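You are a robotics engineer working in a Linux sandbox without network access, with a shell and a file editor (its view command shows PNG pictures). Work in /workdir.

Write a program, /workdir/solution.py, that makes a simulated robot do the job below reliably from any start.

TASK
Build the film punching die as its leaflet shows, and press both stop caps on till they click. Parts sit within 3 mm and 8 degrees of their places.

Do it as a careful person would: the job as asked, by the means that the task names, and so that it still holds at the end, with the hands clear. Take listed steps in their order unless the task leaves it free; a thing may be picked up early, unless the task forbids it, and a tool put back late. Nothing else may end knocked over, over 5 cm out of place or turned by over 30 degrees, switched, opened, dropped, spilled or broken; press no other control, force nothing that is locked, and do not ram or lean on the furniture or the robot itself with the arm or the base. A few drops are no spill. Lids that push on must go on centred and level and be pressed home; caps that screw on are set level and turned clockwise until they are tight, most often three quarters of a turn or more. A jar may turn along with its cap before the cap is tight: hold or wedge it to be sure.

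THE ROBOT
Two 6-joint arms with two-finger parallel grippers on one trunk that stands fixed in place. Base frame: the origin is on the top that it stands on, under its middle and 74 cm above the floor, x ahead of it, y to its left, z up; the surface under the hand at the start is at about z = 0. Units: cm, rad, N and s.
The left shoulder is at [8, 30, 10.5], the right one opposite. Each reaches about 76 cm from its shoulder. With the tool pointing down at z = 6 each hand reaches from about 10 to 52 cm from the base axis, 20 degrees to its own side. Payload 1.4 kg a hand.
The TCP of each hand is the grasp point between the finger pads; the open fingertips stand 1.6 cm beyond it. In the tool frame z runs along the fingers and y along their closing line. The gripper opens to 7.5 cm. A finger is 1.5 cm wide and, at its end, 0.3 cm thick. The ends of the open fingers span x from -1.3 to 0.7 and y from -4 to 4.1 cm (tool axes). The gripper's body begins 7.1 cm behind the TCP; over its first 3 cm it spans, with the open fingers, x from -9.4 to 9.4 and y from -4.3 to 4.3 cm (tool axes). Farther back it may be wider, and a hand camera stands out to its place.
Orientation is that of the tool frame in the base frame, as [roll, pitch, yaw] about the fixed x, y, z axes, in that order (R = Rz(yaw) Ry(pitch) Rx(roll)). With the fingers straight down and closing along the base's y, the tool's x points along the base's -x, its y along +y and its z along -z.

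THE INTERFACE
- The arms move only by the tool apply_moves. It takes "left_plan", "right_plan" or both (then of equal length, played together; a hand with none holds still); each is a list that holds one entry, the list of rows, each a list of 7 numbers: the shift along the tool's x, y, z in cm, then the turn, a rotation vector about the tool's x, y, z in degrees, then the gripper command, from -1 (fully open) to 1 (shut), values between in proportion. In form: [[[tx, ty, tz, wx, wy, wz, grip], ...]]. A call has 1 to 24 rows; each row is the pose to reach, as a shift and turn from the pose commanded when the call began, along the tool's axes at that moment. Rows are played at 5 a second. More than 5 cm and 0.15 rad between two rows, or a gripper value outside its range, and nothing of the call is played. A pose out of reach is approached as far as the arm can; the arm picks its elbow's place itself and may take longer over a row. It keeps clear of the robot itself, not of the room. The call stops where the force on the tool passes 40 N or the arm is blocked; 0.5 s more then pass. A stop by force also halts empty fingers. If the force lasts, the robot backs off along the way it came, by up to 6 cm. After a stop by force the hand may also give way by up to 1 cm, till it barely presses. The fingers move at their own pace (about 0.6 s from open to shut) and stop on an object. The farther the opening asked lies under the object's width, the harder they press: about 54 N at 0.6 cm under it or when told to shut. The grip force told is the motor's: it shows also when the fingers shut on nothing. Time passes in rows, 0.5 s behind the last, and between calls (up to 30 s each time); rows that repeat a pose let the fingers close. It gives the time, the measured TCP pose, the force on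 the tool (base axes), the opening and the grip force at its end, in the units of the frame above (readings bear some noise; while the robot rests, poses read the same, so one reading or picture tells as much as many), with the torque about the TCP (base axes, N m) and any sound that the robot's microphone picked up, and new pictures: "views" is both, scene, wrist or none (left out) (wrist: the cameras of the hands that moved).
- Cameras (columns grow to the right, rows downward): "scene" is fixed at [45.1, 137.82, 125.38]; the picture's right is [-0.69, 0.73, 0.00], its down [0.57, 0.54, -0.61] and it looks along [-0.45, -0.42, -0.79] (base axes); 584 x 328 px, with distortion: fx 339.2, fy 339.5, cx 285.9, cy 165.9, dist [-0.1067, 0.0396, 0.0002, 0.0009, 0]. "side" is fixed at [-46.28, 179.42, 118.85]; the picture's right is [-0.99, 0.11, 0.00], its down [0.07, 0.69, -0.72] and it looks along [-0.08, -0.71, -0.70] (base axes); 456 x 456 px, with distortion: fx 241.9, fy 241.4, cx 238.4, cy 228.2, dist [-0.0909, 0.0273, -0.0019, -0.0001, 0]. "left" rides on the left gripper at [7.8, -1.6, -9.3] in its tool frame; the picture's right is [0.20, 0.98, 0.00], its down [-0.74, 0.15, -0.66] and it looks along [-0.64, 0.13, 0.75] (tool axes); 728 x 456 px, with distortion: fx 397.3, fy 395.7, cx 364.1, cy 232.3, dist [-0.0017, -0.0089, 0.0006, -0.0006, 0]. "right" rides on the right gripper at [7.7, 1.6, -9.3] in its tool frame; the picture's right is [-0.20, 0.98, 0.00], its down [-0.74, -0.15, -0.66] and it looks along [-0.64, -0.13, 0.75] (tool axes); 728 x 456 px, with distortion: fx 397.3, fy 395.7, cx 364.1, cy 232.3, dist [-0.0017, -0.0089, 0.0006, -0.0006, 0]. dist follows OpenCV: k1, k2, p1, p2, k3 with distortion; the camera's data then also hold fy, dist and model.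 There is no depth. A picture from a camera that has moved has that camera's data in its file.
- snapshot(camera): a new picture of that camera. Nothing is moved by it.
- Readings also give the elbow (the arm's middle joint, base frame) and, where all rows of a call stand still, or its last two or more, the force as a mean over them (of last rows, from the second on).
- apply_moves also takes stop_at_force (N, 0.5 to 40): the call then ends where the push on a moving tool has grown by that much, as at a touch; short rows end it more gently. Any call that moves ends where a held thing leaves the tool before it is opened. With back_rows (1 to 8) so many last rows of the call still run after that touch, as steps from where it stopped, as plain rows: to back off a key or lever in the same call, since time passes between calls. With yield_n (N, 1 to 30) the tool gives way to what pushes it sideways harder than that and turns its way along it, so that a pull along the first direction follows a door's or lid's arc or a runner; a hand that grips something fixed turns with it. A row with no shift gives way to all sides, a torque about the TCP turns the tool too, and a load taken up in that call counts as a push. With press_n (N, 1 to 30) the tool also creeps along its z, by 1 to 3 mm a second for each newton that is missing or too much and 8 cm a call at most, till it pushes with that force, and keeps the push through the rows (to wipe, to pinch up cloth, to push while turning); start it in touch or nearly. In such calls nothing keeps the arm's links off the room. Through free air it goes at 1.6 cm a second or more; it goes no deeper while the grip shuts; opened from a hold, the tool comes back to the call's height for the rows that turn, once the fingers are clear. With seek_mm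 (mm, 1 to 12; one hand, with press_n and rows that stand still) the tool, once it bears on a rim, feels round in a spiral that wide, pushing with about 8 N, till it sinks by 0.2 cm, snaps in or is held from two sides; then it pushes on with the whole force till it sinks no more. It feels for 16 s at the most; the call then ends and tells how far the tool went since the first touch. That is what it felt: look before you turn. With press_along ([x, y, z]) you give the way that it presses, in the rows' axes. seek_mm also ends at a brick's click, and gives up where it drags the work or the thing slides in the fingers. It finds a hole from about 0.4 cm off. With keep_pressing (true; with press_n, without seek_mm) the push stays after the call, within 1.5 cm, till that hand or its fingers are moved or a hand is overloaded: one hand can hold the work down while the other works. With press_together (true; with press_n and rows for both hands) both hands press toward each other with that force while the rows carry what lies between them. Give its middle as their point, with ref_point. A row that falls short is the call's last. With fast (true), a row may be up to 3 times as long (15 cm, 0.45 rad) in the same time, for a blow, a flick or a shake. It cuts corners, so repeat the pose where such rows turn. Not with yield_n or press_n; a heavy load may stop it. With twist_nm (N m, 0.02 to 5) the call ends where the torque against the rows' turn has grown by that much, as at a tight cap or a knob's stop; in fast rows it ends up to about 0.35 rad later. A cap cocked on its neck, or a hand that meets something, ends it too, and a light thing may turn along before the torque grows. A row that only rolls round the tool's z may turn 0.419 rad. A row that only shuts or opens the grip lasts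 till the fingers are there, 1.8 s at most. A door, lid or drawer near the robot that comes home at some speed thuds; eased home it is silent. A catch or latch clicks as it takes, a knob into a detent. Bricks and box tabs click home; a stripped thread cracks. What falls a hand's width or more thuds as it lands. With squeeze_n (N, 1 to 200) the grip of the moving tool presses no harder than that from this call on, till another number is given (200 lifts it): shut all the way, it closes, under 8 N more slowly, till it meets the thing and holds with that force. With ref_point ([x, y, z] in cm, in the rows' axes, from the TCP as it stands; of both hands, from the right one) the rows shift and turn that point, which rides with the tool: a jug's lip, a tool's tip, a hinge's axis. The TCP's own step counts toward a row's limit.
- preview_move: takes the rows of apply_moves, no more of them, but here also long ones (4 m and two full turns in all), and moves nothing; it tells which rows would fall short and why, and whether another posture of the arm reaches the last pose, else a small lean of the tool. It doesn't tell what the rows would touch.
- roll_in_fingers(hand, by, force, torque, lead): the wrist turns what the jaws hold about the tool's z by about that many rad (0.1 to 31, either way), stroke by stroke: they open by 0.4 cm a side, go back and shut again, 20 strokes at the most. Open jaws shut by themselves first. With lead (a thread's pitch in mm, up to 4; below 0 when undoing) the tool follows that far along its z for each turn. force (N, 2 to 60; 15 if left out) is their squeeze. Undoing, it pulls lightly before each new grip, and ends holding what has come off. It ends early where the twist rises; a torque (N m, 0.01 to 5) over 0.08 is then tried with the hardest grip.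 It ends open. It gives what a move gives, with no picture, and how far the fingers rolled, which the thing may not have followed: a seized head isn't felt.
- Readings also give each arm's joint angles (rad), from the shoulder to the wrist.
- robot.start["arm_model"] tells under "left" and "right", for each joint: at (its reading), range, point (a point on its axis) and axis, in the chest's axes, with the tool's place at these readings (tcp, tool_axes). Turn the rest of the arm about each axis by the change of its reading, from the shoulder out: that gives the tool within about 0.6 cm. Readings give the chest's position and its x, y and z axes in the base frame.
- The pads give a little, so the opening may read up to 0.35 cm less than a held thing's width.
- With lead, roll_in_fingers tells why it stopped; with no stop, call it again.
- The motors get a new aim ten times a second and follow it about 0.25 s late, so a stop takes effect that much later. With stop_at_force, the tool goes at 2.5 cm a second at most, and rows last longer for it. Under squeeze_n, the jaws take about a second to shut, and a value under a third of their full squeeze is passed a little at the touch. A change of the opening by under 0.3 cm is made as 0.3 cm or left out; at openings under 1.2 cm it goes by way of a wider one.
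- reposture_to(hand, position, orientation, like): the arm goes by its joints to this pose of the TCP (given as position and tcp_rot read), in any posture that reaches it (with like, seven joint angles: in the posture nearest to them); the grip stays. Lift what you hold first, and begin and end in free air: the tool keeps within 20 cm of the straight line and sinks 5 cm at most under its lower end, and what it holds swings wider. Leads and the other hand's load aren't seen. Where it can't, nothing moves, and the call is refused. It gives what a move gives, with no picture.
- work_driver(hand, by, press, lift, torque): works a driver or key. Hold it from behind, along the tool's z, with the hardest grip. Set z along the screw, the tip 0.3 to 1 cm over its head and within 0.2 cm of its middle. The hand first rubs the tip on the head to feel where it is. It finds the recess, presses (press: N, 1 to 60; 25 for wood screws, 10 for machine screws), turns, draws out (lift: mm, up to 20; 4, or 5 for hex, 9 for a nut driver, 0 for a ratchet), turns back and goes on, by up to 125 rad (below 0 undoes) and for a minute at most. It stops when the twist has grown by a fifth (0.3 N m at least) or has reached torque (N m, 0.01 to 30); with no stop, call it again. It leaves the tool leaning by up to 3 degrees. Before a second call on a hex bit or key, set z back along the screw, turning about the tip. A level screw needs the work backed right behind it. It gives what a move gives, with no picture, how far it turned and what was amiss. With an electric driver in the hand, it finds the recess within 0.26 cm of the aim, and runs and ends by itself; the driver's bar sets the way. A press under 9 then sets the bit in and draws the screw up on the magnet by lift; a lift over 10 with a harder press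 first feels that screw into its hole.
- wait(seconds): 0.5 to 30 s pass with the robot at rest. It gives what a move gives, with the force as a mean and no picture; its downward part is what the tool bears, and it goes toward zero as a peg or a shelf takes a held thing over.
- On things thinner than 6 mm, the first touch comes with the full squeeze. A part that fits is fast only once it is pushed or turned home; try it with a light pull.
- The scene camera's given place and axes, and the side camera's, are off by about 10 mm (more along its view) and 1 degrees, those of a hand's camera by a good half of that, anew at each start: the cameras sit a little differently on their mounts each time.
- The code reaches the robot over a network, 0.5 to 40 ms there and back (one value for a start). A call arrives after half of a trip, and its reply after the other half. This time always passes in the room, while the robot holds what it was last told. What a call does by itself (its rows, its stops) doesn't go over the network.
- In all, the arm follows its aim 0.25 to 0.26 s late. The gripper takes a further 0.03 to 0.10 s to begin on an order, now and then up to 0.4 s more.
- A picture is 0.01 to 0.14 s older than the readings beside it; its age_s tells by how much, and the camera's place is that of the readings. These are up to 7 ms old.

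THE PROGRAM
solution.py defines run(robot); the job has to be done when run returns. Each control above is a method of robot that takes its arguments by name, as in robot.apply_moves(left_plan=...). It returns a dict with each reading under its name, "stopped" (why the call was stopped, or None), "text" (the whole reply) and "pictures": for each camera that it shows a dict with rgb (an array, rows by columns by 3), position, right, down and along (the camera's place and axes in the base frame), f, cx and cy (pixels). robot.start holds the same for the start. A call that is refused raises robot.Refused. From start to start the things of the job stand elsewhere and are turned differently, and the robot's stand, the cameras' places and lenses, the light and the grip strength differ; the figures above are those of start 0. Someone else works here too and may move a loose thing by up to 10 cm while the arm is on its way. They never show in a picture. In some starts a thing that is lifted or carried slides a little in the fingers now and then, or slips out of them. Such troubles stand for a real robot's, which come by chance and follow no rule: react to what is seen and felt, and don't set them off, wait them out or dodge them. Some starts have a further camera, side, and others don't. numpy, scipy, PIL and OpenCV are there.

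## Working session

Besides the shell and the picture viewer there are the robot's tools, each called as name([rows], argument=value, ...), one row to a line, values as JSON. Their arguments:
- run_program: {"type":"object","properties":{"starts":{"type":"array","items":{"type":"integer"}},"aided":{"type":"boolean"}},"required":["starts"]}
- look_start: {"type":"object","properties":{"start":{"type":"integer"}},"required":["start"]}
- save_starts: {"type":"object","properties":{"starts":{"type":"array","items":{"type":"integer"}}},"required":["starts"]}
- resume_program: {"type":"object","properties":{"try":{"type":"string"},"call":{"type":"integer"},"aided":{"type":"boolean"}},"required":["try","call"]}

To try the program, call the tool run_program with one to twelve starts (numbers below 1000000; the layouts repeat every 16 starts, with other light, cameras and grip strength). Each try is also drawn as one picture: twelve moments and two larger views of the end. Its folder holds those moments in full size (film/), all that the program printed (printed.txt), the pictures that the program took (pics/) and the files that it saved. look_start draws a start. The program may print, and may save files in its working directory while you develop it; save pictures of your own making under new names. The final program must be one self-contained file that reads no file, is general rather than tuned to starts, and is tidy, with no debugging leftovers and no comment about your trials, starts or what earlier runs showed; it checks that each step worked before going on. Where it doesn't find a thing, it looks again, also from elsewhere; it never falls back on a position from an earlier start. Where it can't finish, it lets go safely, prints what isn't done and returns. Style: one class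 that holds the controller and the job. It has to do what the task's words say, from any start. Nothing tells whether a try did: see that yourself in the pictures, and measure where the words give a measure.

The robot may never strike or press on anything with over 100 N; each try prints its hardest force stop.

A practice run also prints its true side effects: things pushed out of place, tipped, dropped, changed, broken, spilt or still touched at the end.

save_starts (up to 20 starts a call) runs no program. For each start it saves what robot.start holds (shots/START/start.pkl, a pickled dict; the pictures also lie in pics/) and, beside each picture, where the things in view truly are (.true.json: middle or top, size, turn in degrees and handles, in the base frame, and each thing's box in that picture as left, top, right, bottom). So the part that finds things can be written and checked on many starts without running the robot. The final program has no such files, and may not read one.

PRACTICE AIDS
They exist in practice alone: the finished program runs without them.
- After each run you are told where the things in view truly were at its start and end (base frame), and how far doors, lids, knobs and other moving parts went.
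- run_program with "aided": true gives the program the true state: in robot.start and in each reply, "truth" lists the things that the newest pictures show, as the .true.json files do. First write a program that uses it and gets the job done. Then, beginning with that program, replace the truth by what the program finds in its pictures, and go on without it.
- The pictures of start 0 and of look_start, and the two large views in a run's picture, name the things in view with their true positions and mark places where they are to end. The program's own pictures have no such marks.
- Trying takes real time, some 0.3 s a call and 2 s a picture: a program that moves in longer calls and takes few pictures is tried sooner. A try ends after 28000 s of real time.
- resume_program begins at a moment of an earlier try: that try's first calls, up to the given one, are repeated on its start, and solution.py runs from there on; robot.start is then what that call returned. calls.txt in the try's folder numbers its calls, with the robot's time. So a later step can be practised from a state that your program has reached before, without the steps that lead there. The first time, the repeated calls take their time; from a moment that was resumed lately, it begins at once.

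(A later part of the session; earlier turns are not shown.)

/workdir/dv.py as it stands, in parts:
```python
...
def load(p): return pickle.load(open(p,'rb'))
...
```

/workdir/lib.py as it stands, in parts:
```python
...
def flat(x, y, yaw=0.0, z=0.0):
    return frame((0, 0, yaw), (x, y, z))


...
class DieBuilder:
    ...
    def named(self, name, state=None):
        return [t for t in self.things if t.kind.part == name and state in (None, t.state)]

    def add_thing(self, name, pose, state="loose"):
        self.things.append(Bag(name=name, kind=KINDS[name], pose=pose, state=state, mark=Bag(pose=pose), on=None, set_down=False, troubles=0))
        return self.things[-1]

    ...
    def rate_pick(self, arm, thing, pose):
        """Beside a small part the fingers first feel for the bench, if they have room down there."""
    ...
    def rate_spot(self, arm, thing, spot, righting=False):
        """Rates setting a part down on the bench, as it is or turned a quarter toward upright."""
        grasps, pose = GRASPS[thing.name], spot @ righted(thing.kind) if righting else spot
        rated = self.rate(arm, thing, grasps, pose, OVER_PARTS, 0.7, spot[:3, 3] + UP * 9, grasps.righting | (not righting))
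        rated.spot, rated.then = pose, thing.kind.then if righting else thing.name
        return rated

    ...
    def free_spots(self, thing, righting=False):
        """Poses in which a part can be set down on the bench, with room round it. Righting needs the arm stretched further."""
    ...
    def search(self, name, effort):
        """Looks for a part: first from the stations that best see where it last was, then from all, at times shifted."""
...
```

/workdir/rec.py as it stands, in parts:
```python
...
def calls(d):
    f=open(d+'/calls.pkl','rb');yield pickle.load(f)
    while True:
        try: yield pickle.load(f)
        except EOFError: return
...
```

```bash
cd /workdir; cat src/b_shapes.py
```

```text
# ---------------------------------------------------------------- shapes
# A shape has sharp edges (sample points and directions), rods (cylinders along z of the rods' frame, whose
# outline depends on the eye) and convex solids (half-spaces) that hide things and stand in the way.

def new_shape():
    return Bag(points=np.zeros((0, 3)), ways=np.zeros((0, 3)), rods=[], rod_frame=np.eye(4), solids=[], corners=np.zeros((0, 3)))


def moved(shape, pose):
    return Bag(points=carry(pose, shape.points), ways=shape.ways @ pose[:3, :3].T, rods=shape.rods, rod_frame=pose @ shape.rod_frame,
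               solids=[planes @ inv(pose) for planes in shape.solids], corners=carry(pose, shape.corners))


def add_line(shape, a, b, gap=0.3):
    a, b = np.array(a, float), np.array(b, float)
    count = max(3, int(norm(b - a) / gap))
    along = np.arange(1, count + 1)[:, None] / (count + 1)
    shape.points = np.vstack([shape.points, a + along * (b - a)])
    shape.ways = np.vstack([shape.ways, np.tile(unit(b - a), (count, 1))])


def oblong(x, y, length, width):
    return np.array([(x + a * length / 2, y + b * width / 2) for a, b in ((-1, -1), (1, -1), (1, 1), (-1, 1))])


def circle(x, y, radius, count=16):
    angle = np.arange(count) * 2 * np.pi / count
    return np.c_[x + radius * np.cos(angle), y + radius * np.sin(angle)]


def add_outline(shape, outline, z, gap=0.25):
    for a, b in zip(outline, np.roll(outline, -1, 0)):
        add_line(shape, (*a, z), (*b, z), gap)


def add_ring(shape, x, y, radius, z, count=16):
    ring = circle(0, 0, 1, count)
    shape.points = np.vstack([shape.points, np.c_[ring * radius + (x, y), np.full(count, z)]])
    shape.ways = np.vstack([shape.ways, np.c_[-ring[:, 1], ring[:, 0], np.zeros(count)]])


def add_solid(shape, corners):
    shape.solids.append(np.unique(ConvexHull(corners).equations.round(6), axis=0))
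    shape.corners = np.vstack([shape.corners, corners])


def add_prism(shape, outline, low, high):
    add_solid(shape, np.array([(x, y, z) for x, y in outline for z in (low, high)]))


def add_block(shape, outline, low, high, gap, foot_gap=None):
    add_prism(shape, outline, low, high)
    add_outline(shape, outline, high, gap)
    if foot_gap:
        add_outline(shape, outline, low, foot_gap)


def add_rod(shape, x, y, radius, low, high, gap=0.2):
    shape.rods.append((x, y, radius, np.linspace(low, high, max(3, int((high - low) / gap)) + 2)[1:-1]))
    add_prism(shape, circle(x, y, radius), low, high)


BASE_TOP, PILLAR_TOP, PILLAR_Y, DOWEL_Y = 2.2, 8.5, 7.8, 5.0
RACK_TOP, RACK_DOWELS = 1.6, ((-2.6, 2.4), (-2.6, -2.4))
WINDOW_AT, SQUARE_AT, PILOT_AT = (1.95, -0.7), (-1.3, -0.2), (-3.3, 0.9)
PUNCH_TALL, SHANK = 3.3, 1.5


def base_shape():
    shape = new_shape()
    add_block(shape, oblong(0, 0, 8.4, 19.2), 0.6, BASE_TOP, 0.45)
    add_prism(shape, oblong(0, 0, 9.0, 19.8), 0, 0.6)
    for side in (-1, 1):
        add_rod(shape, 0, side * PILLAR_Y, 0.6, BASE_TOP, PILLAR_TOP - 0.15, 0.45)
        add_ring(shape, 0, side * PILLAR_Y, 0.45, PILLAR_TOP)
        add_ring(shape, 0, side * DOWEL_Y, 0.42, BASE_TOP, 20)
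        for x in (-3.2, 3.2):
            add_ring(shape, x, side * 8.4, 0.35, BASE_TOP + 0.03, 12)
    return shape


def rack_shape():
    shape = new_shape()
    add_block(shape, oblong(0, 0, 8.8, 13.2), 0, RACK_TOP, 0.45, 0.9)
    add_outline(shape, oblong(2.4, 4.2, 2.27, 2.66), RACK_TOP)
    add_outline(shape, oblong(2.4, -0.4, 1.16, 1.16), RACK_TOP)
    add_ring(shape, 2.4, -4.4, 0.375, RACK_TOP, 12)
    for y in (-5.6, 5.6):
        add_ring(shape, -3.4, y, 0.35, RACK_TOP + 0.03, 12)
    return shape


def plate_shape(thick):
    shape = new_shape()
    add_block(shape, oblong(0, 0, 12.0, 5.6), 0, thick, 0.4, 0.8)
    for x in (-DOWEL_Y, DOWEL_Y):
        add_ring(shape, x, 0, 0.43, thick)
    add_outline(shape, oblong(*WINDOW_AT, 2.56, 2.18), thick)
    add_outline(shape, oblong(*SQUARE_AT, 1.06, 1.06), thick, 0.2)
    add_ring(shape, *PILOT_AT, 0.32, thick, 12)
    return shape


def top_plate_shape():
    shape = new_shape()
    add_block(shape, oblong(0, 0, 18.4, 4.8), 0, 1.2, 0.45, 0.9)
    for x in (-PILLAR_Y, PILLAR_Y):
        add_ring(shape, x, 0, 0.64, 1.2, 24)
    return shape


def dowel_shape():
    shape = new_shape()
    add_rod(shape, 0, 0, 0.4, 0.12, 3.88)
    for radius, z in ((0.28, 4.0), (0.4, 3.88), (0.4, 0.12)):
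        add_ring(shape, 0, 0, radius, z)
    return shape


def block_punch_shape(length, width, pose=np.eye(4)):
    """Its sides mirror what is round them, so it is mostly the upper faces that count."""
    shape = new_shape()
    for inset, low, high in ((0.02, SHANK, PUNCH_TALL), (0.48, 0, SHANK)):
        corners = carry(pose, [(x, y, z) for x, y in oblong(0, 0, length - inset, width - inset) for z in (low, high)])
        low, high = corners.min(0), corners.max(0)
        add_block(shape, oblong(*(low + high)[:2] / 2, *(high - low)[:2]), low[2], high[2], 0.1, 0.3 if inset > 0.1 else 0.6)
    return shape


def pilot_shape(gap=0.5):
    shape = new_shape()
    add_rod(shape, 0, 0, 0.65, SHANK, PUNCH_TALL - 0.12, gap)
    add_rod(shape, 0, 0, 0.28, 0, SHANK, gap)
    add_ring(shape, 0, 0, 0.53, PUNCH_TALL, 24)
    add_ring(shape, 0, 0, 0.65, PUNCH_TALL - 0.12, 32)
    add_ring(shape, 0, 0, 0.28, 0, 12)
    if gap < 0.5:
        add_ring(shape, 0, 0, 0.65, SHANK, 32)
    return shape


def spring_shape():
    shape = new_shape()
    add_rod(shape, 0, 0, 1.05, 0.2, 3.5)
    add_ring(shape, 0, 0, 0.68, 3.6)
    add_ring(shape, 0, 0, 1.07, 3.5, 24)
    add_ring(shape, 0, 0, 1.05, 0.2, 24)
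    return shape


def cap_shape():
    shape = new_shape()
    add_rod(shape, 0, 0, 1.0, 0, 1.47)
    add_prism(shape, circle(0, 0, 0.7), 1.47, 1.8)
    add_ring(shape, 0, 0, 0.7, 1.8, 12)
    add_ring(shape, 0, 0, 0.99, 1.47, 24)
    add_ring(shape, 0, 0, 0.99, 0, 32)
    add_ring(shape, 0, 0, 0.61, 0, 24)
    return shape


# Where the fingertips are seen to end, and where they touch.
TIP, TOUCH = 1.6, 2.0
# Cuts through a finger: height over its tip, front x, back x, thickness.
FINGER = np.array([(0.0, 0.7, -0.8, 0.174), (2.674, 0.728, -3.1, 0.638), (6.0, 0.763, -6.2, 2.012), (8.7, 0.8, -9.4, 3.1)])


def hand_shape(opening):
    """The gripper as something that hides things from its own camera, in the tool frame."""
    shape = new_shape()
    for side in (-1, 1):
        for cuts in (FINGER[:2], FINGER[1:]):
            add_solid(shape, np.array([(x, side * (opening / 2 + y), TIP - h) for h, front, back, thick in cuts
                                       for x in (front, back) for y in (-0.1, thick)]))
    add_prism(shape, oblong(-4.2, 0, 10.6, 14), -10, -6.1)
    return shape


def finger_outline(opening):
    """The edges of the fingers that stand out against the background."""
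    shape = new_shape()
    for side in (-1, 1):
        pad = side * opening / 2
        outer = [(front, pad + side * thick, TIP - h) for h, front, _, thick in FINGER]
        add_line(shape, outer[0], outer[1], 0.15)
        add_line(shape, outer[1], outer[2], 0.25)
        add_line(shape, (0.7, pad, TIP + 0.018), (0.7, pad + side * 0.2, TIP + 0.018))
        if opening > 5:
            add_line(shape, (-1.134, pad, TIP - 0.3), (-3.839, pad + side * 0.017, TIP - 4))
            add_line(shape, (0.6, pad - side * 0.1, TIP), (-0.5, pad - side * 0.1, TIP), 0.2)
    return shape


def edge_samples(shape, eye):
    points, ways, eye = [shape.points], [shape.ways], carry(inv(shape.rod_frame), eye)
    for x, y, radius, heights in shape.rods:
        toward = eye[:2] - (x, y)
        spread = np.arccos(min(1.0, radius / norm(toward)))
        for angle in np.arctan2(toward[1], toward[0]) + np.array([-spread, spread]):
            foot = np.array([x + radius * np.cos(angle), y + radius * np.sin(angle), 0])
            points.append(carry(shape.rod_frame, foot + heights[:, None] * UP))
            ways.append(np.tile(shape.rod_frame[:3, 2], (len(heights), 1)))
    return np.vstack(points), np.vstack(ways)


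def hidden(shape, pose, eye, points, margin=0.06):
    """Which of the points a shape, grown by a margin, hides from the eye."""
    back = inv(pose)
    eye, rays = carry(back, eye), (points - eye) @ pose[:3, :3]
    out = np.zeros(len(points), bool)
    for planes in shape.solids:
        slope = rays @ planes[:, :3].T
        cross = -(planes[:, :3] @ eye + planes[:, 3] - margin) / np.where(np.abs(slope) < 1e-9, 1e-9, slope)
        enter = np.where(slope <= -1e-9, cross, 0).max(1)
        leave = np.where(slope > -1e-9, cross, 1).min(1)
        out |= np.maximum(enter, 0) < np.minimum(leave, 1)
    return out


def gap_to(shape, pose, points):
    """How far the points lie outside a shape. Heights are known best, so a gap over it counts fourfold."""
    local = carry(inv(pose), points)
    weights = [1 + 3 * (planes[:, :3] @ pose[2, :3] > 0.9) for planes in shape.solids]
    return np.min([((local @ planes[:, :3].T + planes[:, 3]) * weight).max(-1) for planes, weight in zip(shape.solids, weights)], 0)


def hand_points(opening):
    """Points on the fingers and on the underside of the gripper and its camera, in the tool frame."""
    points = [(x, y, -7.1) for x in np.linspace(-9.4, 1.5, 8) for y in np.linspace(-4.3, 4.3, 6)]
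    points += [(x, y, z) for x, z in ((3, -8), (4.6, -8), (6.2, -8), (7.8, -7.8), (9.6, -9.0)) for y in np.linspace(-3, 3, 5)]
    for h in (TIP - TOUCH, 0, 0.5, 1.1, 1.8, 2.7, 3.6, 4.5, 5.5, 6.5):
        back, thick = -0.8 - 1.32 * max(h, 0), np.interp(h, FINGER[:, 0], FINGER[:, 3])
        points += [(x, side * (opening / 2 + y), TIP - h) for x in np.linspace(back, 0.7, 3 + int(1.3 * h)) for y in (-0.1, thick) for side in (-1, 1)]
    return np.array(points)


def kind(part, shape, colour, top, outline, turns):
    """What a thing looks like from above: its colour, the height and outline of its top, and in how
    many turns it looks alike (0: round)."""
    tall = max(top, shape.corners[:, 2].max())
    return Bag(part=part, shape=shape, colour=colour, top=top, tall=tall, outline=outline, turns=turns, own=np.eye(4), then=None)


BLOCKS = {"square punch": (1.5, 1.5), "window punch": (3.0, 2.6)}
KINDS = {name: kind(name, *looks) for name, *looks in (
    ("base", base_shape(), "pale", BASE_TOP, oblong(0, 0, 8.4, 19.2), 2),
    ("rack", rack_shape(), "pale", RACK_TOP, oblong(0, 0, 8.8, 13.2), 1),
    ("dowel", dowel_shape(), "pale", 4.0, circle(0, 0, 0.4), 0),
    ("die plate", plate_shape(1.0), "dark", 1.0, oblong(0, 0, 12, 5.6), 1),
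    ("guide plate", plate_shape(0.8), "yellow", 0.8, oblong(0, 0, 12, 5.6), 1),
    ("pilot punch", pilot_shape(), "pale", PUNCH_TALL, circle(0, 0, 0.65), 0),
    ("square punch", block_punch_shape(1.5, 1.5), "pale", PUNCH_TALL, oblong(0, 0, 1.5, 1.5), 4),
    ("window punch", block_punch_shape(3.0, 2.6), "pale", PUNCH_TALL, oblong(0, 0, 3.0, 2.6), 2),
    ("spring", spring_shape(), "yellow", 3.7, circle(0, 0, 1.05), 0),
    ("top plate", top_plate_shape(), "red", 1.2, oblong(0, 0, 18.4, 4.8), 2),
    ("cap", cap_shape(), "dark", 1.6, circle(0, 0, 1.0), 0))}


def fallen(part, quarters, yaw, turns, then):
    """A small part that has been yawed and then tipped over about y by quarter turns. One quarter turn
    back makes it the kind named by then. The part's own frame lies at the pose own."""
    upright = KINDS[part]
    width = np.ptp(upright.outline @ flat(0, 0, yaw)[:2, :2].T, axis=0)
    turn = frame((0, quarters * np.pi / 2, 0)) @ flat(0, 0, yaw)
    if quarters == 1:
        own, outline = shift(-upright.tall / 2, 0, width[0] / 2) @ turn, oblong(0, 0, upright.tall, width[1])
        top = width[0] * (1 if upright.turns else 0.7)
    else:
        own, outline, top = shift(z=upright.tall) @ turn, oblong(0, 0, *width) if turns else upright.outline, upright.tall
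    shape = block_punch_shape(*BLOCKS[part], own) if part in BLOCKS else moved(pilot_shape(0.15) if part == "pilot punch" else upright.shape, own)
    out = kind(part, shape, upright.colour, top, outline, turns)
    out.own, out.then = own, then
    return out


KINDS.update({f"{how} {part}": fallen(part, *rest) for how, part, *rest in (
    ("lying", "dowel", 1, 0, 2, "dowel"),
    ("lying", "spring", 1, 0, 2, "spring"),
    ("lying", "cap", 1, 0, 1, "cap"),
    ("lying", "pilot punch", 1, 0, 1, "pilot punch"),
    ("lying", "square punch", 1, 0, 1, "square punch"),
    ("lying", "window punch", 1, np.pi / 2, 1, "window punch"),
    ("edgewise", "window punch", 1, 0, 1, "window punch"),
    ("upturned", "cap", 2, 0, 0, "lying cap"),
    ("upturned", "pilot punch", 2, 0, 0, "lying pilot punch"),
    ("upturned", "square punch", 2, 0, 4, "lying square punch"),
    ("upturned", "window punch", 2, np.pi / 2, 2, "lying window punch"))})
```

```bash
cd /workdir; cat src/c_vision.py; cat dbg.py e3.py stub.py; cat lg
```

```text
# ---------------------------------------------------------------- fitting edges

PEAKS = 4


def new_view(picture):
    """A picture without its lens distortion."""
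    lens = np.array([(picture["f"], 0, picture["cx"]), (0, picture.get("fy", picture["f"]), picture["cy"]), (0, 0, 1)])
    maps = cv2.initUndistortRectifyMap(lens, np.array(picture.get("dist", np.zeros(5)), float), None, lens, picture["rgb"].shape[1::-1], cv2.CV_32FC1)
    axes = Rotation.from_matrix(np.array([picture["right"], picture["down"], picture["along"]]).T).as_matrix()
    return Bag(rgb=cv2.remap(picture["rgb"].astype(np.float32), *maps, cv2.INTER_CUBIC, borderMode=cv2.BORDER_REPLICATE), lens=lens,
               given=frame(axes, picture["position"]))


def project(view, camera, points):
    """Pixels of points, and whether they are in the picture."""
    local = (points - camera[:3, 3]) @ camera[:3, :3] @ view.lens.T
    pixels = local[..., :2] / np.maximum(local[..., 2:], 1e-3)
    return pixels, (local[..., 2] > 1) & (pixels > 4).all(-1) & (pixels < np.array(view.rgb.shape[1::-1]) - 5).all(-1)


def sample(image, pixels, how=cv2.INTER_LINEAR):
    return cv2.remap(image, pixels.astype(np.float32), None, how, borderMode=cv2.BORDER_REPLICATE)


def in_sight(view, camera, points, blockers, owners=()):
    """Which points a camera sees past the blockers and past the shapes that the points belong to."""
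    seen = project(view, camera, points)[1]
    for shapes, margin in ((blockers, 0.06), (owners, -0.02)):
        for shape, pose in shapes:
            seen[seen] = ~hidden(shape, pose, camera[:3, 3], points[seen], margin)
    return seen


def edge_profiles(view, camera, movers, blockers, origin, reach):
    """For each edge sample in sight: how a twist about origin shifts it across its edge, and the
    places and strengths of the picture's clearest edges along that line."""
    points, ways = [], []
    for shape, pose in movers:
        local = edge_samples(shape, carry(inv(pose), camera[:3, 3]))
        points.append(carry(pose, local[0]))
        ways.append(local[1] @ pose[:3, :3].T)
    points, ways = np.vstack(points), np.vstack(ways)
    seen = in_sight(view, camera, points, blockers, movers)
    points, ways = points[seen], ways[seen]
    steps = np.arange(-2 * reach - 4, 2 * reach + 5) * 0.5
    if not len(points):
        return np.zeros((0, 6)), np.zeros((0, PEAKS)), np.zeros((0, PEAKS))
    pixels = project(view, camera, points)[0]
    slopes = np.stack([(project(view, camera, points + 0.01 * axis)[0] - pixels) / 0.01 for axis in np.eye(3)], -1)
    along = unit((slopes @ ways[:, :, None])[..., 0])
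    across = np.c_[-along[:, 1], along[:, 0]]
    pull = (across[:, None] @ slopes)[:, 0]
    jacobian = np.c_[pull @ origin[:3, :3], np.cross(points - origin[:3, 3], pull) @ origin[:3, :3]]
    colour = sum(sample(view.rgb, (pixels + k * along)[:, None] + steps[:, None] * across[:, None], cv2.INTER_CUBIC) for k in (-1, 0, 1)) / 3
    slope = norm(colour[:, 4:] - colour[:, :-4] + colour[:, 3:-1] - colour[:, 1:-3]) / 3
    before, here, after = slope[:, :-2], slope[:, 1:-1], slope[:, 2:]
    contrast = here / (0.02 * norm(colour[:, 3:-3]) + 2.5)
    strength = np.where((here >= before) & (here > after), np.clip(np.log(contrast + 1e-3) / 2 + 0.25, 0, 1), 0)
    place = steps[3:-3] + 0.25 * np.clip((before - after) / np.minimum(before - 2 * here + after, -1e-6), -1, 1)
    best = np.argsort(-strength, 1)[:, :PEAKS]
    return jacobian, np.take_along_axis(place, best, 1), np.take_along_axis(strength, best, 1)


def fit(sights, origin, spread, seed=0):
    """Moves shapes together till their edges lie on those of the pictures.

    sights are (view, camera pose, movers, blockers), the last two lists of (shape, pose); spread is how far
    the movers may be off (six standard deviations about origin). Gives the move, the twist x that it
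    is, its information matrix, the count of edge samples and the share of them that found an edge.
    """
    random = np.random.default_rng(seed)
    prior = np.diag(1 / np.square(spread))
    x = np.zeros(6)

    def measure(reach):
        move = origin @ untwist(x) @ inv(origin)
        rows = [edge_profiles(view, camera, [(shape, move @ pose) for shape, pose in movers], blockers, move @ origin, reach)
                for view, camera, movers, blockers in sights]
        return [np.vstack(part) for part in zip(*rows)]

    def settle(starts, widths):
        """Runs all starts downhill at once on the edges found, and gives the best."""
        pairs = (jacobian[:, :, None] * jacobian[:, None]).reshape(-1, 36)
        for width in widths:
            miss = place - (starts @ jacobian.T)[..., None]
            match = strength * np.exp(-0.5 * np.square(miss / width))
            weight = match / (match.sum(-1, keepdims=True) + 0.15) / max(0.5, width) ** 2
            info = (weight.sum(-1) @ pairs).reshape(-1, 6, 6)
            slope = (weight * miss).sum(-1) @ jacobian - (x + starts) @ prior
            starts = starts + np.linalg.solve(info + prior, slope[..., None])[..., 0]
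        match = np.sqrt(strength) * np.exp(-0.5 * np.square((place - (starts @ jacobian.T)[..., None]) / 0.7))
        best = (match.max(-1).sum(-1) - 0.5 * np.square((x + starts) / spread).sum(-1)).argmax()
        return starts[best], info[best], np.minimum(1.4 * match[best].max(-1), 1).mean()

    failed = Bag(move=np.eye(4), x=np.zeros(6), info=np.zeros((6, 6)), count=0, share=0.0)
    jacobian = measure(2)[0]
    if len(jacobian) < 12:
        return failed
    scale = np.clip(np.sqrt(np.mean(np.square(jacobian * spread).sum(1))), 1, 25)
    for scale in (scale, max(1, scale / 3), 0):
        jacobian, place, strength = measure(int(2.5 * scale) + 4)
        if len(jacobian) < 12:
            return failed
        starts = np.zeros((60 if scale else 1, 6))
        if scale:
            cover = inv(prior + jacobian.T @ jacobian / (len(jacobian) * (1.5 * scale) ** 2))
            starts[1:] = random.standard_normal((len(starts) - 1, 6)) @ np.linalg.cholesky(cover).T
        step, info, share = settle(starts, np.geomspace(max(1.0, 0.45 * scale), 0.7, 7))
        x = x + step
    return Bag(move=origin @ untwist(x) @ inv(origin), x=x, info=info, count=len(place), share=share)


# ---------------------------------------------------------------- finding things by their colour

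COLOURS = ("bench", "pale", "dark", "yellow", "red", "other")


def bench_colour(views):
    logs = np.log(np.concatenate([cv2.blur(view.rgb, (3, 3))[:200:4, ::4].reshape(-1, 3) for view in views]).clip(0) + 8)
    blue = (logs[:, 2] - logs[:, 0] > 0.25) & (logs[:, 2] - logs[:, 1] > 0.05)
    return np.median(logs[blue] if blue.any() else logs, 0)


def colour_labels(view, bench, blockers):
    """For each pixel 1 + its index in COLOURS, or 0 where the blockers (in the camera's frame) hide it."""
    logs = np.log(np.maximum(cv2.GaussianBlur(view.rgb, (0, 0), 0.8), 0) + 8) - bench.astype(np.float32)
    red, green, blue = np.moveaxis(logs, -1, 0)
    warm, light = red - blue, logs.mean(-1)
    plain = (np.abs(warm) < 0.1) & (np.abs(light) < 0.6)
    light -= np.median(light[plain]) if plain.mean() > 0.05 else 0
    labels = np.select([red - green > 0.9, (warm > 1.1) & (green - blue > 0.55), (light < -1.1) | (light < -0.33) & (warm > 0.12),
                        (warm > 0.25) & (red - green > 0.08), (warm < 0.25) & (green - blue < 0.14)], [5, 4, 3, 2, 1], 6).astype(np.uint8)
    rows, columns = np.mgrid[0:labels.shape[0]:4, 0:labels.shape[1]:4] + 1.5
    rays = 13 * np.c_[columns.ravel(), rows.ravel(), np.ones(rows.size)] @ inv(view.lens).T
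    mask = np.any([hidden(shape, pose, np.zeros(3), 1.3 * rays) for shape, pose in blockers], 0).reshape(rows.shape).astype(np.uint8)
    labels[cv2.resize(cv2.dilate(mask, None), labels.shape[::-1], interpolation=cv2.INTER_NEAREST) > 0] = 0
    return labels


def new_grid(low, high, cell):
    return Bag(low=np.array(low, float), cell=cell, size=tuple(int(n) for n in np.subtract(high, low) / cell))


def from_above(view, camera, image, grid, z):
    """An image of a view laid onto a grid at height z (rows along y, columns along x)."""
    back = inv(camera)
    plane = np.array([(grid.cell, 0, grid.low[0]), (0, grid.cell, grid.low[1]), (0, 0, z), (0, 0, 1)])
    warp = view.lens @ back[:3] @ plane
    out = cv2.warpPerspective(image, warp, grid.size, flags=cv2.INTER_LINEAR | cv2.WARP_INVERSE_MAP)
    depth = warp[2, 0] * np.arange(grid.size[0]) + warp[2, 1] * np.arange(grid.size[1])[:, None] + warp[2, 2]
    out[(depth < 1) | (depth > 60)] = 0
    return out


def colour_map(sights, colour, grid, z, glare=0.0):
    """From 1, where all views that see a cell show this colour, to -1; 0 where none sees it.
    Glare makes any colour pale, so pale may be given a part of a vote."""
    worth = np.zeros((len(COLOURS) + 1, 2), np.float32)
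    worth[1:, 1], worth[COLOURS.index("pale") + 1, 0], worth[COLOURS.index(colour) + 1, 0] = 1, glare, 1
    total = sum(from_above(view, camera, worth[view.labels], grid, z) for view, camera in sights)
    return (2 * total[..., 0] - total[..., 1]) / np.maximum(total[..., 1], 1)


def find_outline(chart, grid, outline, turns, most=4, least=0.9):
    """Where an outline covers a patch of a colour map and no more: (score up to 2, x, y, yaw), best first."""
    radius = norm(outline).max()
    half = int((radius + 1) / grid.cell) + 1
    rim = cv2.getStructuringElement(cv2.MORPH_ELLIPSE, (2 * max(2, int(0.5 / grid.cell)) + 1,) * 2)
    span = np.pi / 2 if turns == 4 else np.pi
    yaws = np.linspace(0, span, int(span * min(radius / 0.2, 10)), endpoint=False) if turns else [0.0]
    best, angle = np.full(chart.shape, -2, np.float32), np.zeros(chart.shape)
    for yaw in yaws:
        inside = np.zeros((2 * half + 1,) * 2, np.uint8)
        corners = outline @ flat(0, 0, yaw)[:2, :2].T / grid.cell
        corners -= 0.4 * unit(corners)
        cv2.fillConvexPoly(inside, np.rint((corners + half) * 16).astype(np.int32), 1, shift=4)
        ring = cv2.dilate(inside, rim) - inside
        score = cv2.filter2D(chart, -1, inside / inside.sum() - ring / ring.sum(), borderType=cv2.BORDER_CONSTANT)
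        angle[score > best] = yaw
        best = np.maximum(best, score)
    found = []
    while len(found) < most and best.max() > least:
        row, column = np.unravel_index(best.argmax(), best.shape)
        found.append((best[row, column], *(grid.low + grid.cell * np.array([column, row])), angle[row, column]))
        cv2.circle(best, (int(column), int(row)), int(0.8 * radius / grid.cell) + 2, -2, -1)
    return found


def news_in(view, old):
    """Two layers: how much each pixel both stands out from what is round it and differs from an older view
    from the same station, and whether both views see past the hand there."""
    plane, size = np.eye(4)[:, [0, 1, 3]], view.labels.shape[::-1]
    warp = old.lens @ inv(old.camera)[:3] @ plane @ inv(view.lens @ inv(view.camera)[:3] @ plane)
    now, then = (np.log(np.maximum(cv2.GaussianBlur(v.rgb, (0, 0), 1.0), 0) + 8) for v in (view, old))
    then = cv2.warpPerspective(then, warp, size, flags=cv2.INTER_LINEAR | cv2.WARP_INVERSE_MAP, borderMode=cv2.BORDER_REPLICATE)
    valid = (view.labels > 0) & (cv2.warpPerspective(old.labels, warp, size, flags=cv2.INTER_NEAREST | cv2.WARP_INVERSE_MAP) > 0)
    then += np.median((now - then)[valid], 0)
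    new = np.maximum(now - cv2.dilate(then, np.ones((5, 5))), cv2.erode(then, np.ones((5, 5))) - now).max(-1)
    odd = np.abs(now - cv2.medianBlur((40 * now).astype(np.uint8), 41) / 40).max(-1)
    return np.dstack([np.clip(10 * np.minimum(new, odd) - 0.7, 0, 1) * valid, valid]).astype(np.float32)


def paint(grid, image, outline, pose, value):
    corners = carry(pose, np.c_[outline, np.zeros(len(outline))])[:, :2]
    cv2.fillConvexPoly(image, np.rint((corners - grid.low) / grid.cell).astype(np.int32), value)
"""dev hooks: logging, overlays, checkpoints"""
import sys,os,pickle,time; sys.path.insert(0,'/workdir')
from lib import *
import lib
from rec import *
np.set_printoptions(precision=2,suppress=True,linewidth=200)
LOG=[None];ROB=[None];T0=time.time()
def log(*a):
    if LOG[0] is None: LOG[0]=open('log.txt','w')
    print('[%d]'%ROB[0].n,*a,file=LOG[0],flush=True)
class Abort(BaseException): pass
NSET=[0,4]
def draw(view,cam,movers,blockers=[],scale=2,gamma=.8,im=None,col=(0,255,0)):
    if im is None:
        im=cv2.resize(np.ascontiguousarray(view.rgb[...,::-1]).clip(0,255).astype('u1'),None,fx=scale,fy=scale,interpolation=cv2.INTER_CUBIC)
        im=(255*(im/255.)**gamma).astype('u1')
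    for sh,M in movers:
        P=carry(M,edge_samples(sh,carry(inv(M),cam[:3,3]))[0]);P=P[in_sight(view,cam,P,blockers,movers)]
        for p in project(view,cam,P)[0]: cv2.circle(im,tuple(np.round(((p+.5)*scale-.5)*16).astype(int)),12,col,-1,cv2.LINE_AA,4)
    return im
def tw(x): return '(%.2f %.2f %.2f|%.1f %.1f %.1f)'%(*x[:3],*(x[3:]/DEG))
SHOW=[False];OV={}
_fit=lib.fit
def fit(sights,origin,spread,seed=0):
    f=_fit(sights,origin,spread,seed)
    if SHOW[0] and len(sights)==1:
        v,cam,mv,bl=sights[0];name=[k for k,K in KINDS.items() if K.shape is mv[0][0]]
        log('   fit',*name,tw(f.x),'%.2f/%d'%(f.share,f.count))
        n=ROB[0].n;im=OV.get(n);OV.clear();OV[n]=draw(v,cam,[(s,f.move@M) for s,M in mv],bl,im=im,col=(0,255,0) if im is None else (0,0,255))
        os.makedirs('ov',exist_ok=True);cv2.imwrite('ov/%04d.jpg'%n,OV[n],[1,92])
    return f
lib.fit=fit
def quiet(name):
    g=getattr(DieBuilder,name)
    def w(s,*a,**k):
        o=SHOW[0];SHOW[0]=False
        try: return g(s,*a,**k)
        finally: SHOW[0]=o
    setattr(DieBuilder,name,w)
for n in('survey','find_parts','measure_marks','candidates'): quiet(n)
_read=DieBuilder.read
SKIP=('left_','right_','chest','time_s','left joints','right joints','stops so far')
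def read(s,r):
    _read(s,r)
    for l in r.get('text','').split('\n'):
        if l and not l.startswith(SKIP) and ROB[0] is not None: log('   >>',l.split('; the commanded')[0].replace('the force on the tool changed by as much as was asked','force'))
DieBuilder.read=read
def checkpoint(B,name):
    r=B.robot;B.robot=None;rep=B.reply;B.reply=None;pickle.dump((ROB[0].n,B),open(f'ck_{name}.pkl','wb'));B.robot=r;B.reply=rep;log('CHECKPOINT',name)
def begin(robot,ck=None):
    robot=ROB[0]=Recorder(robot);SHOW[0]=True
    if ck is None: return DieBuilder(robot)
    robot.n,B=pickle.load(open(ck,'rb'));B.robot=robot
    for t in B.things: t.kind=KINDS[t.name]
    return B
TN={'dowel':'steel dowel','die plate':'black die plate','guide plate':'brass guide plate','spring':'yellow die spring','top plate':'red top plate','cap':'black stop cap'}
TRUTH=[None]
_look=DieBuilder.look
def look(s,arm):
    v=_look(s,arm);v.truth=TRUTH[0]=ROB[0].last.get('truth') if hasattr(ROB[0],'last') else None;return v
DieBuilder.look=look
def true_of(name,near=None):
    name=KINDS[name].part;c=[t for t in TRUTH[0] or [] if t['name']==TN.get(name,name)]
    if not c: return None
    return min(c,key=lambda t:norm(np.array(t['centre'][:2])-near[:2])) if near is not None else c[0]
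def ts(name,near):
    t=true_of(name,near)
    return '' if t is None else 'TRUE %s yaw %s tilt %s'%(t['centre'],t.get('yaw'),t.get('tilt'))
def wrap(name,before=None,after=None):
    g=getattr(DieBuilder,name,None)
    if g is None: return
    def w(s,*a,**k):
        if before: before(s,*a,**k)
        try: r=g(s,*a,**k)
        except Setback as e:
            if not hasattr(e,'told'):
                e.told=1;log('SETBACK',e);NSET[0]+=1
                if NSET[0]>=NSET[1]: raise Abort()
            raise
        if after: after(s,r,*a,**k)
        return r
    setattr(DieBuilder,name,w)
def _inst(s,name,seat,rise):
    SHOW[0]=True
    k=[i for i,st in enumerate(STEPS) if st[1] is seat][0];checkpoint(s,k);log('STEP',k,name,'t=%.0f real %.0f'%(ROB[0].time,time.time()-T0))
wrap('install',_inst)
def _plan(s,p,th,*a):
    if p is None: return log('PLAN none')
    g=GRASPS[th.name].poses[p.grasp]
    log('PLAN',th.name,th.pose[:2,3],p.arm.hand,'cost %.1f'%p.cost,'pitch %.2f'%-np.arcsin(g[2,0]),'grasp',p.grasp,p.regrasp,'STAGE %s %s'%(p.place.spot[:2,3],p.place.then) if p.place.spot is not None else '')
wrap('plan',None,_plan)
def _hold(s,arm): return tw(twist(arm.hold@GRASPS[arm.held.name].poses[arm.grasp]))
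wrap('pick',None,lambda s,r,th,p:log('PICKED width %.2f'%p.arm.width,'hold',_hold(s,p.arm)))
wrap('press',None,lambda s,r,arm,tool,f,*a:log('  press',f,'dz %.2f'%(s.tool(arm)[2,3]-tool[2,3]),'F',arm.force))
wrap('offset',None,lambda s,r,v,goal,*a:log('  offset',r,'hold',_hold(s,s.arms[v.hand]),ts(s.arms[v.hand].held.name,(v.tool@s.arms[v.hand].hold)[:3,3])))
wrap('enter',None,lambda s,r,*a:log('ENTERED'))
wrap('height_over_seat',None,lambda s,r,arm,th:log('HEIGHT',th.name,r if r is None else round(r,2),ts(th.name,th.pose[:3,3])))
wrap('search',lambda s,*a:log('SEARCH',*a))
wrap('put_aside',lambda s,*a:log('PUT ASIDE'))
wrap('set_down',lambda s,*a:log('SET DOWN'))
wrap('tamp',lambda s,*a:log('TAMP'));wrap('seat');wrap('come_down');wrap('go_up')
wrap('find_parts',None,lambda s,r,v,*a:log('THINGS',[(t.name,t.state,t.pose[:2,3].round(1).tolist()) for t in s.things if not a or t.state=='loose' and t is s.things[-1]]))
def _id(s,r,name,place):
    SHOW[0]=True;t=s.things[-1];log('IDENTIFIED',place,*((t.name,t.pose[:2,3],'%.0f'%(yaw_of(t.pose)/DEG)) if r else ('nothing',)),ts(name,place))
wrap('identify',lambda s,*a:SHOW.__setitem__(0,False),_id)
wrap('find_changes',None,lambda s,r,v:log('CHANGES',r))

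def go(robot,ck=None,first=0,most=4):
    NSET[1]=most;B=begin(robot,ck)
    if ck:
        B.take_stock=lambda:None;lib.STEPS=STEPS[first:]
    try: B.build()
    except Abort: print('aborted')
    log('END t=%.0f real %.0f'%(ROB[0].time,time.time()-T0))
CASES=[]
def true_pose(B,name,near):
    """true pose of a part in the program's frame (upright parts: place only), by way of the base"""
    off=OFF[int(os.getcwd().split('start')[-1].split('_')[0])%16];real=flat(27.5,40.5+off)
    t=true_of(name,carry(real@inv(B.base.pose),near))
    return None if t is None else (carry(B.base.pose@inv(real),t['centre']),t)
OFF=[0,-30,-10,-30,-40,0,-20,-40,-40,-40,-10,-30,-10,-30,-40,-30]
def case(kind,B,v,**k):
    CASES.append(dict(kind=kind,n=ROB[0].n,hand=v.hand,mount=B.arms[v.hand].mount,tool=v.tool,opening=v.opening,joints=v.joints,**k))
def _c_off(s,r,v,goal,*a):
    A=s.arms[v.hand];case('hold',s,v,name=A.held.name,first=A.first,hold=A.hold,grasp=GRASPS[A.held.name].poses[A.grasp],true=true_pose(s,A.held.name,(v.tool@A.hold)[:3,3]),off=r)
wrap('offset',None,_c_off)
def _c_see(s,v):
    A=s.arms[v.hand]
    if getattr(A,'first_of',None) is not A.width or not hasattr(A,'first'): A.first,A.first_of=A.taken,A.width
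wrap('see_hold',_c_see)
LASTV=[None]
wrap('look',None,lambda s,v,arm:LASTV.__setitem__(0,v))
def _c_h(s,r,arm,th):
    case('seated',s,LASTV[0],name=th.name,pose=th.pose,true=true_pose(s,th.name,th.pose[:3,3]),things=[(t.name,t.pose) for t in s.things if t is not th and t.state not in('lost','held')],r=r)
wrap('height_over_seat',None,_c_h)
_go=go
def go(*a,**k):
    try: _go(*a,**k)
    finally: pickle.dump(CASES,open('cases.pkl','wb'))
"""recovery test: lets chosen parts go in mid swing"""
from dbg import *
import dbg
def run(robot,steps=None,ck=None,first=0,last=12):
    start=int(os.getcwd().split('start')[-1].split('_')[0]);rnd=np.random.default_rng(start)
    todo=set(steps if steps is not None else [[0,4,7,10],[1,5,8,11],[0,6,7,11],[1,4,5,6]][start%4])
    seat=DieBuilder.seat
    def w(s,plan,st,rise):
        k=[i for i,x in enumerate(STEPS) if x[1] is st][0];A=plan.arm
        if k in todo:
            todo.discard(k);s.regard(plan);s.make_way(A)
            travel,over,_,_=s.way_down(A,s.base.pose@st@inv(A.hold),rise+1.2)
            path=(s.swing(A,A.aim,travel)+s.swing(A,travel,over,.7))[:24];n=rnd.integers(1,max(2,int(len(path)*.6)));path=path[:n+3]
            rows=s.rows(A,path,1.)
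            for r in rows[A.hand+'_plan'][0][n:]: r[6]=grip_for(A.width+1.5)
            log('DROP',A.held.name,'at',true_tool(A,path[-2])[:3,3]);A.is_down=True
            s.read(s.robot.apply_moves(**rows,views='none'));A.aim=A.joints;s.open_to(A,0)
        return seat(s,plan,st,rise)
    DieBuilder.seat=w
    go(robot,ck,first,most=14)
import sys; sys.path.insert(0,'/workdir')
from dbg import *
def run(robot):
    go(robot,most=4)
#!/bin/bash
# lg RUN [pattern to drop]
grep -v -E "   fit|>> stopped.*: force|CHECKPOINT${2:+|$2}" runs/$1*/log.txt -h | cut -c1-${W:-170}
```

```bash
cd /workdir; W=170 ./lg 028_start3 "offset|press|>>" | sed -n 1,200p | grep -n -E "STEP 4|PLAN|IDENT|SETBACK|CHANGES|SEARCH" | sed -n 1,60p; cat rec.py; cat tplan.py | head -40
```

```text
3:[30] PLAN dowel [24.43 -7.43] left cost 3.6 pitch 0.00 grasp 14 133 
8:[85] PLAN dowel [ 24.51 -12.31] left cost 4.8 pitch 0.00 grasp 21 21 
11:[102] SEARCH dowel 0
12:[111] CHANGES [array([22.12,  7.41,  0.  ])]
13:[118] IDENTIFIED [22.12  7.41  0.  ] dowel [21.77  7.62] -0 TRUE [21.4, 7.8, 2.0] yaw -90.0 tilt 0
14:[120] PLAN dowel [21.77  7.62] left cost 4.6 pitch 0.00 grasp 91 21 
19:[163] PLAN die plate [13.65  2.19] left cost 6.7 pitch -0.35 grasp 33 33 
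24:[211] PLAN guide plate [34.18 30.06] left cost 1.9 pitch 0.00 grasp 21 21 STAGE [28.   34.55] guide plate
27:[241] PLAN guide plate [28.08 34.37] left cost 2.8 pitch 0.00 grasp 0 0 
31:[276] STEP 4 pilot punch t=398 real 337
32:[278] PLAN pilot punch [31.78 -2.28] left cost 4.9 pitch 0.00 grasp 21 14 
35:[298] SEARCH pilot punch 0
36:[310] CHANGES [array([20.02,  9.07,  0.  ]), array([29.56, 20.42,  0.  ])]
37:[316] IDENTIFIED [20.02  9.07  0.  ] nothing TRUE [19.7, 9.0, 0.7] yaw 36.0 tilt 90
38:[321] IDENTIFIED [29.56 20.42  0.  ] nothing TRUE [19.7, 9.0, 0.7] yaw 36.0 tilt 90
40:[323] PLAN pilot punch [30.58 22.1 ] left cost 3.4 pitch 0.00 grasp 42 7 
41:[326] SETBACK the pilot punch is not where it was seen
42:[328] SEARCH pilot punch 1
43:[354] CHANGES [array([20.02,  9.11,  0.  ])]
44:[359] IDENTIFIED [20.02  9.11  0.  ] lying pilot punch [20.15  8.83] 126 TRUE [19.7, 9.0, 0.7] yaw 36.0 tilt 90
45:[386] PLAN lying pilot punch [20.15  8.83] left cost 4.0 pitch 0.00 grasp 6 6 STAGE [30.   34.46] lying pilot punch
48:[422] PLAN lying pilot punch [29.95 34.5 ] left cost 2.5 pitch 0.00 grasp 6 6 STAGE [34.   30.46] lying pilot punch
51:[463] PLAN lying pilot punch [33.9  30.52] left cost 3.0 pitch 0.00 grasp 6 6 STAGE [36.   36.45] lying pilot punch
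54:[502] PLAN lying pilot punch [35.86 36.36] left cost 2.8 pitch 0.00 grasp 6 6 STAGE [30.   34.44] lying pilot punch
57:[537] PLAN lying pilot punch [29.95 34.45] left cost 2.9 pitch 0.00 grasp 6 6 STAGE [34.   30.44] lying pilot punch
60:[579] PLAN lying pilot punch [33.8  30.41] left cost 2.9 pitch 0.00 grasp 6 6 STAGE [30.   34.43] lying pilot punch
63:[619] PLAN lying pilot punch [29.88 34.47] left cost 3.1 pitch 0.00 grasp 6 6 STAGE [30.   26.42] lying pilot punch
66:[654] PLAN lying pilot punch [29.88 26.53] left cost 2.8 pitch 0.00 grasp 6 6 STAGE [30.   34.43] lying pilot punch
69:[691] PLAN lying pilot punch [29.82 34.42] left cost 2.3 pitch 0.00 grasp 6 6 STAGE [30.   34.43] lying pilot punch
72:[729] PLAN lying pilot punch [29.88 34.45] left cost 1.9 pitch 0.00 grasp 6 6 STAGE [30.   34.43] lying pilot punch
75:[764] PLAN lying pilot punch [29.95 34.37] left cost 2.6 pitch 0.00 grasp 6 6 STAGE [30.   34.43] lying pilot punch
78:[811] PLAN lying pilot punch [29.99 34.42] left cost 2.2 pitch 0.00 grasp 6 6 STAGE [30.   34.43] lying pilot punch
81:[849] PLAN lying pilot punch [29.84 34.45] left cost 3.3 pitch 0.00 grasp 6 6 STAGE [30.   26.43] lying pilot punch
84:[888] PLAN lying pilot punch [29.87 26.5 ] left cost 3.0 pitch 0.00 grasp 6 6 STAGE [30.   34.43] lying pilot punch
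87:[924] PLAN lying pilot punch [29.94 34.43] left cost 2.4 pitch 0.00 grasp 6 6 STAGE [30.   34.43] lying pilot punch
90:[959] PLAN lying pilot punch [29.88 34.4 ] left cost 3.3 pitch 0.00 grasp 6 6 STAGE [30.   26.43] lying pilot punch
"""recorder and replayer of robot calls"""
import pickle,time,numpy as np
class Recorder:
    def __init__(s,robot,path='calls.pkl'):
        s._r=robot;s.start=robot.start;s.Refused=robot.Refused;s.f=open(path,'wb');pickle.dump(robot.start,s.f);s.n=0;s.last={};s.time=0
    def __getattr__(s,name):
        def call(**k):
            try: r=getattr(s._r,name)(**k)
            except s.Refused as e: r=e
            s.n+=1;pickle.dump((name,k,r if isinstance(r,dict) else str(r)),s.f);s.f.flush()
            if not isinstance(r,dict): raise r
            s.last=r;s.time=r.get('time_s',s.time)
            return r
        return call
class End(BaseException): pass
def calls(d):
    f=open(d+'/calls.pkl','rb');yield pickle.load(f)
    while True:
        try: yield pickle.load(f)
        except EOFError: return
class Replay:
    class Refused(Exception): pass
    def __init__(s,d,strict=False): s.it=calls(d);s.start=next(s.it);s.n=0;s.strict=strict
    def __getattr__(s,name):
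        def call(**k):
            while True:
                c=next(s.it,None);s.n+=1
                if c is None: raise End('end of record')
                if c[0]==name: break
                if c[0]=='preview_move': continue
                raise End(f'call {s.n}: {name} asked, {c[0]} recorded')
            if isinstance(c[2],str): raise s.Refused(c[2])
            return c[2]
        return call
from dv import *
def showmap(B,out='v/a.png'):
    g=B.clutter;im=cv2.applyColorMap((g.heights.clip(0,12)*21).astype('u1'),cv2.COLORMAP_JET);im[g.heights<0]=255;im=cv2.resize(im,None,fx=3,fy=3,interpolation=0)
    for t in B.things:
        P=carry(t.pose,np.c_[t.kind.outline,np.zeros(len(t.kind.outline))])[:,:2];cv2.polylines(im,[np.rint((P-g.low)/g.cell*3).astype('i4')],True,0)
    return np.ascontiguousarray(np.rot90(im[::-1],1))
if __name__=='__main__':
  ims=[]
  for d in sys.argv[1:]:
    B=load(d+'/state.pkl');B.robot=Bag(preview_move=lambda **k:{'text':''});ims.append(showmap(B))
    base=B.named('base')[0].pose;print(d)
    for name,seat,rise in STEPS:
        t=time.time()
        if not B.named(name,'loose'): print('missing',name);continue
        th=B.named(name,'loose')[0];p=B.plan(th,base@seat,rise)
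        if p is None: print('NO PLAN',name,th.pose[:2,3].round())
        else:
            f=lambda T:'%.0f/%.0f'%(np.arctan2(-T[1,0],-T[0,0])/DEG,-np.arcsin(T[2,0])/DEG)
            print(name,th.pose[:2,3].round(),p.arm.hand,'cost %.1f %.1f'%(p.pick.costs[p.grasp],p.place.costs[p.regrasp]),f(p.pick.tools[p.grasp]),f(p.place.tools[p.regrasp]),'' if p.spot is None else 'VIA %s'%p.spot[:2,3].round(),'%.1fs'%(time.time()-t))
        th.pose=base@seat;th.state='seated'
  mont(ims,1,'v/a.png')
```

```bash
cd /workdir; cat > t20.py <<'E'
import sys,pickle; from lib import *; import lib
np.set_printoptions(precision=2,suppress=True,linewidth=200)
n,B=pickle.load(open('runs/028_start3/ck_4.pkl','rb'))
for t in B.things: t.kind=KINDS[t.name]
B.robot=Bag(preview_move=lambda **k:{'text':''})
th=B.named('pilot punch')[0]; th.state='lost'
t=B.add_thing('lying pilot punch',flat(30,34.45,0))
arm=B.arms['left']
G=GRASPS[t.name]
print(np.flatnonzero(G.righting), G.alike[5])
for yaw in range(0,360,30):
    t.pose=flat(30,34.45,yaw*DEG)
    r=B.rate_pick(arm,t,t.pose)
    print(yaw,r.feel,r.costs)
spots=B.free_spots(t,True)
rs=sorted([B.rate_spot(arm,t,s,True) for s in spots],key=lambda p:p.costs.min())
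for r in rs[:10]: print(r.spot[:2,3],r.costs.min())
E
python3 t20.py; python3 - <<'E'
from rec import *
for i,c in enumerate(calls('/workdir/runs/028_start3')):
    if 412<=i<=422 and c[0]=='preview_move': print(i,c[2]['text'][:300])
E
```

```text
[5] [False False False False False  True False False False False False False]
0 True [0.92 1.87 1.57 2.93 2.62  inf  inf  inf  inf  inf  inf  inf]
30 True [0.92 1.87 1.56 2.93 2.54  inf  inf  inf  inf  inf  inf  inf]
60 True [0.91 1.89 1.5  2.93 2.23  inf  inf  inf  inf  inf 2.59 3.02]
90 True [0.9  1.91 1.44 2.99 2.03 5.78 0.93 2.07 1.41 3.6  1.94 2.94]
120 True [0.93 2.08 1.39 3.67 1.91 6.2  0.9  1.9  1.44 2.97 2.05 3.31]
150 True [ inf  inf  inf  inf 3.04 2.86 0.89 1.86 1.49 2.9  2.25  inf]
180 True [ inf  inf  inf  inf  inf  inf 0.88 1.84 1.52 2.9  2.49  inf]
210 True [ inf  inf  inf  inf  inf  inf 0.88 1.84 1.52 2.9  2.43  inf]
240 True [ inf  inf  inf  inf 2.35 2.95 0.89 1.86 1.48 2.91 2.18  inf]
270 True [0.91 2.02 1.4  3.41 1.94 2.96 0.9  1.91 1.43 3.06 2.01 5.04]
300 True [0.91 1.9  1.46 2.97 2.08 3.41 0.97 2.15 1.4  4.06 1.92 4.8 ]
330 True [0.92 1.88 1.53 2.92 2.32  inf  inf  inf  inf  inf  inf 3.  ]
[34.33 29.88] 2.8553295615166125
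[16.56  2.12] 2.9277881609130882
[34.56 30.12] 2.948771823298129
[34.33 41.01] 2.94928203760308
[34.   41.09] 2.9904401573404678
[38.33 25.88] 3.0147209682139824
[38.56 34.12] 3.0430367389402297
[16.    1.79] 3.0579182287679267
[34.65 40.44] 3.0610894365878196
[38.56 26.12] 3.095349114493692
417 left hand would fall short: row 5, 6, 7, 8, 9, 10, 11, 12, 13, 14, 15, 16, 17, 18, 19, 20, 21, 22 (row 5: joint 6 at its end (1 is at the shoulder); short by 1.9 cm and 2.182 rad; another posture of the arm reaches the last pose)
418 left hand would fall short: row 5, 6, 7, 8, 9, 10, 11, 12, 13, 14, 15, 16, 17, 18, 19, 20, 21, 22 (row 5: joint 6 at its end (1 is at the shoulder); short by 1.9 cm and 2.182 rad; another posture of the arm reaches the last pose)
419 every row is in reach
420 every row is in reach
421 every row is in reach
422 every row is in reach
```

```bash
cd /workdir; ls -d runs/028*; python3 - <<'E'
from rec import *
import collections,re,glob
for d in sorted(glob.glob('/workdir/runs/028_*')):
    C=collections.Counter()
    for i,c in enumerate(calls(d)):
        if i and c[0]=='preview_move':
            t=c[2]['text'] if isinstance(c[2],dict) else c[2]
            m=re.search(r'\(row (\d+): ([^;]*)',t)
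            C[(m.group(1),m.group(2)[:40]) if m else t[:30]]+=1
    print(d,C.most_common())
E
```

```text
runs/028_start0
runs/028_start1
runs/028_start2
runs/028_start3
/workdir/runs/028_start0 [(('13', "the arm would meet the robot's body"), 416), (('14', "the arm would meet the robot's body"), 296), (('12', "the arm would meet the robot's body"), 190), ('every row is in reach', 58), (('5', 'joint 4 at its end (1 is at the shoulder'), 52), (('5', 'joint 6 at its end (1 is at the shoulder'), 48), (('4', 'joint 6 at its end (1 is at the shoulder'), 20), (('12', 'joint 4 at its end (1 is at the shoulder'), 20), (('15', "the arm would meet the robot's body"), 16), (('11', "the arm would meet the robot's body"), 16), (('20', "the arm would meet the robot's body"), 15), (('19', "the arm would meet the robot's body"), 14), (('5', 'joint 4, 6 at its end (1 is at the shoul'), 12), (('21', "the arm would meet the robot's body"), 9), (('10', "the arm can't take that pose from this p"), 8), (('4', 'joint 4, 6 at its end (1 is at the shoul'), 6), (('11', "the arm can't take that pose from this p"), 4), (('10', 'joint 4 at its end (1 is at the shoulder'), 4), (('10', "the arm would meet the robot's body"), 4), (('18', "the arm would meet the robot's body"), 3), (('10', 'joint 4, 6 at its end (1 is at the shoul'), 2), (('6', 'joint 6 at its end (1 is at the shoulder'), 2)]
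/workdir/runs/028_start1 [('every row is in reach', 37), (('5', 'the arm would meet the other arm'), 16), (('9', 'the arm would meet the other arm'), 4), (('20', "the arm would meet the robot's body"), 1), (('22', "the arm would meet the robot's body"), 1)]
/workdir/runs/028_start2 [(('13', "the arm would meet the robot's body"), 140), (('5', 'joint 6 at its end (1 is at the shoulder'), 120), ('every row is in reach', 91), (('4', 'joint 6 at its end (1 is at the shoulder'), 58), (('14', "the arm would meet the robot's body"), 58), (('15', "the arm would meet the robot's body"), 20), (('5', 'joint 4 at its end (1 is at the shoulder'), 16), (('16', "the arm would meet the robot's body"), 10), (('11', 'joint 6 at its end (1 is at the shoulder'), 8), (('11', "the arm can't take that pose from this p"), 8), (('12', 'joint 4 at its end (1 is at the shoulder'), 8), (('10', 'joint 6 at its end (1 is at the shoulder'), 6), (('8', 'joint 6 at its end (1 is at the shoulder'), 4), (('17', "the arm would meet the robot's body"), 4), (('21', "the arm would meet the robot's body"), 4), (('7', 'joint 6 at its end (1 is at the shoulder'), 2), (('10', 'joint 4 at its end (1 is at the shoulder'), 2), (('4', 'joint 4, 6 at its end (1 is at the shoul'), 2), (('19', "the arm would meet the robot's body"), 2), (('5', 'joint 4, 6 at its end (1 is at the shoul'), 2), (('20', "the arm would meet the robot's body"), 1), (('22', "the arm would meet the robot's body"), 1)]
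/workdir/runs/028_start3 [('every row is in reach', 111), (('5', 'joint 6 at its end (1 is at the shoulder'), 26), (('5', 'joint 4, 6 at its end (1 is at the shoul'), 14), (('9', 'joint 6 at its end (1 is at the shoulder'), 12), (('9', 'the arm would meet the other arm'), 10), (('8', 'joint 6 at its end (1 is at the shoulder'), 6), (('11', 'joint 4 at its end (1 is at the shoulder'), 4), (('10', 'joint 6 at its end (1 is at the shoulder'), 4), (('4', 'joint 4, 6 at its end (1 is at the shoul'), 2), (('7', 'joint 6 at its end (1 is at the shoulder'), 2), (('10', 'joint 4 at its end (1 is at the shoulder'), 2), (('13', 'joint 4 at its end (1 is at the shoulder'), 2), (('11', 'joint 6 at its end (1 is at the shoulder'), 2)]
```

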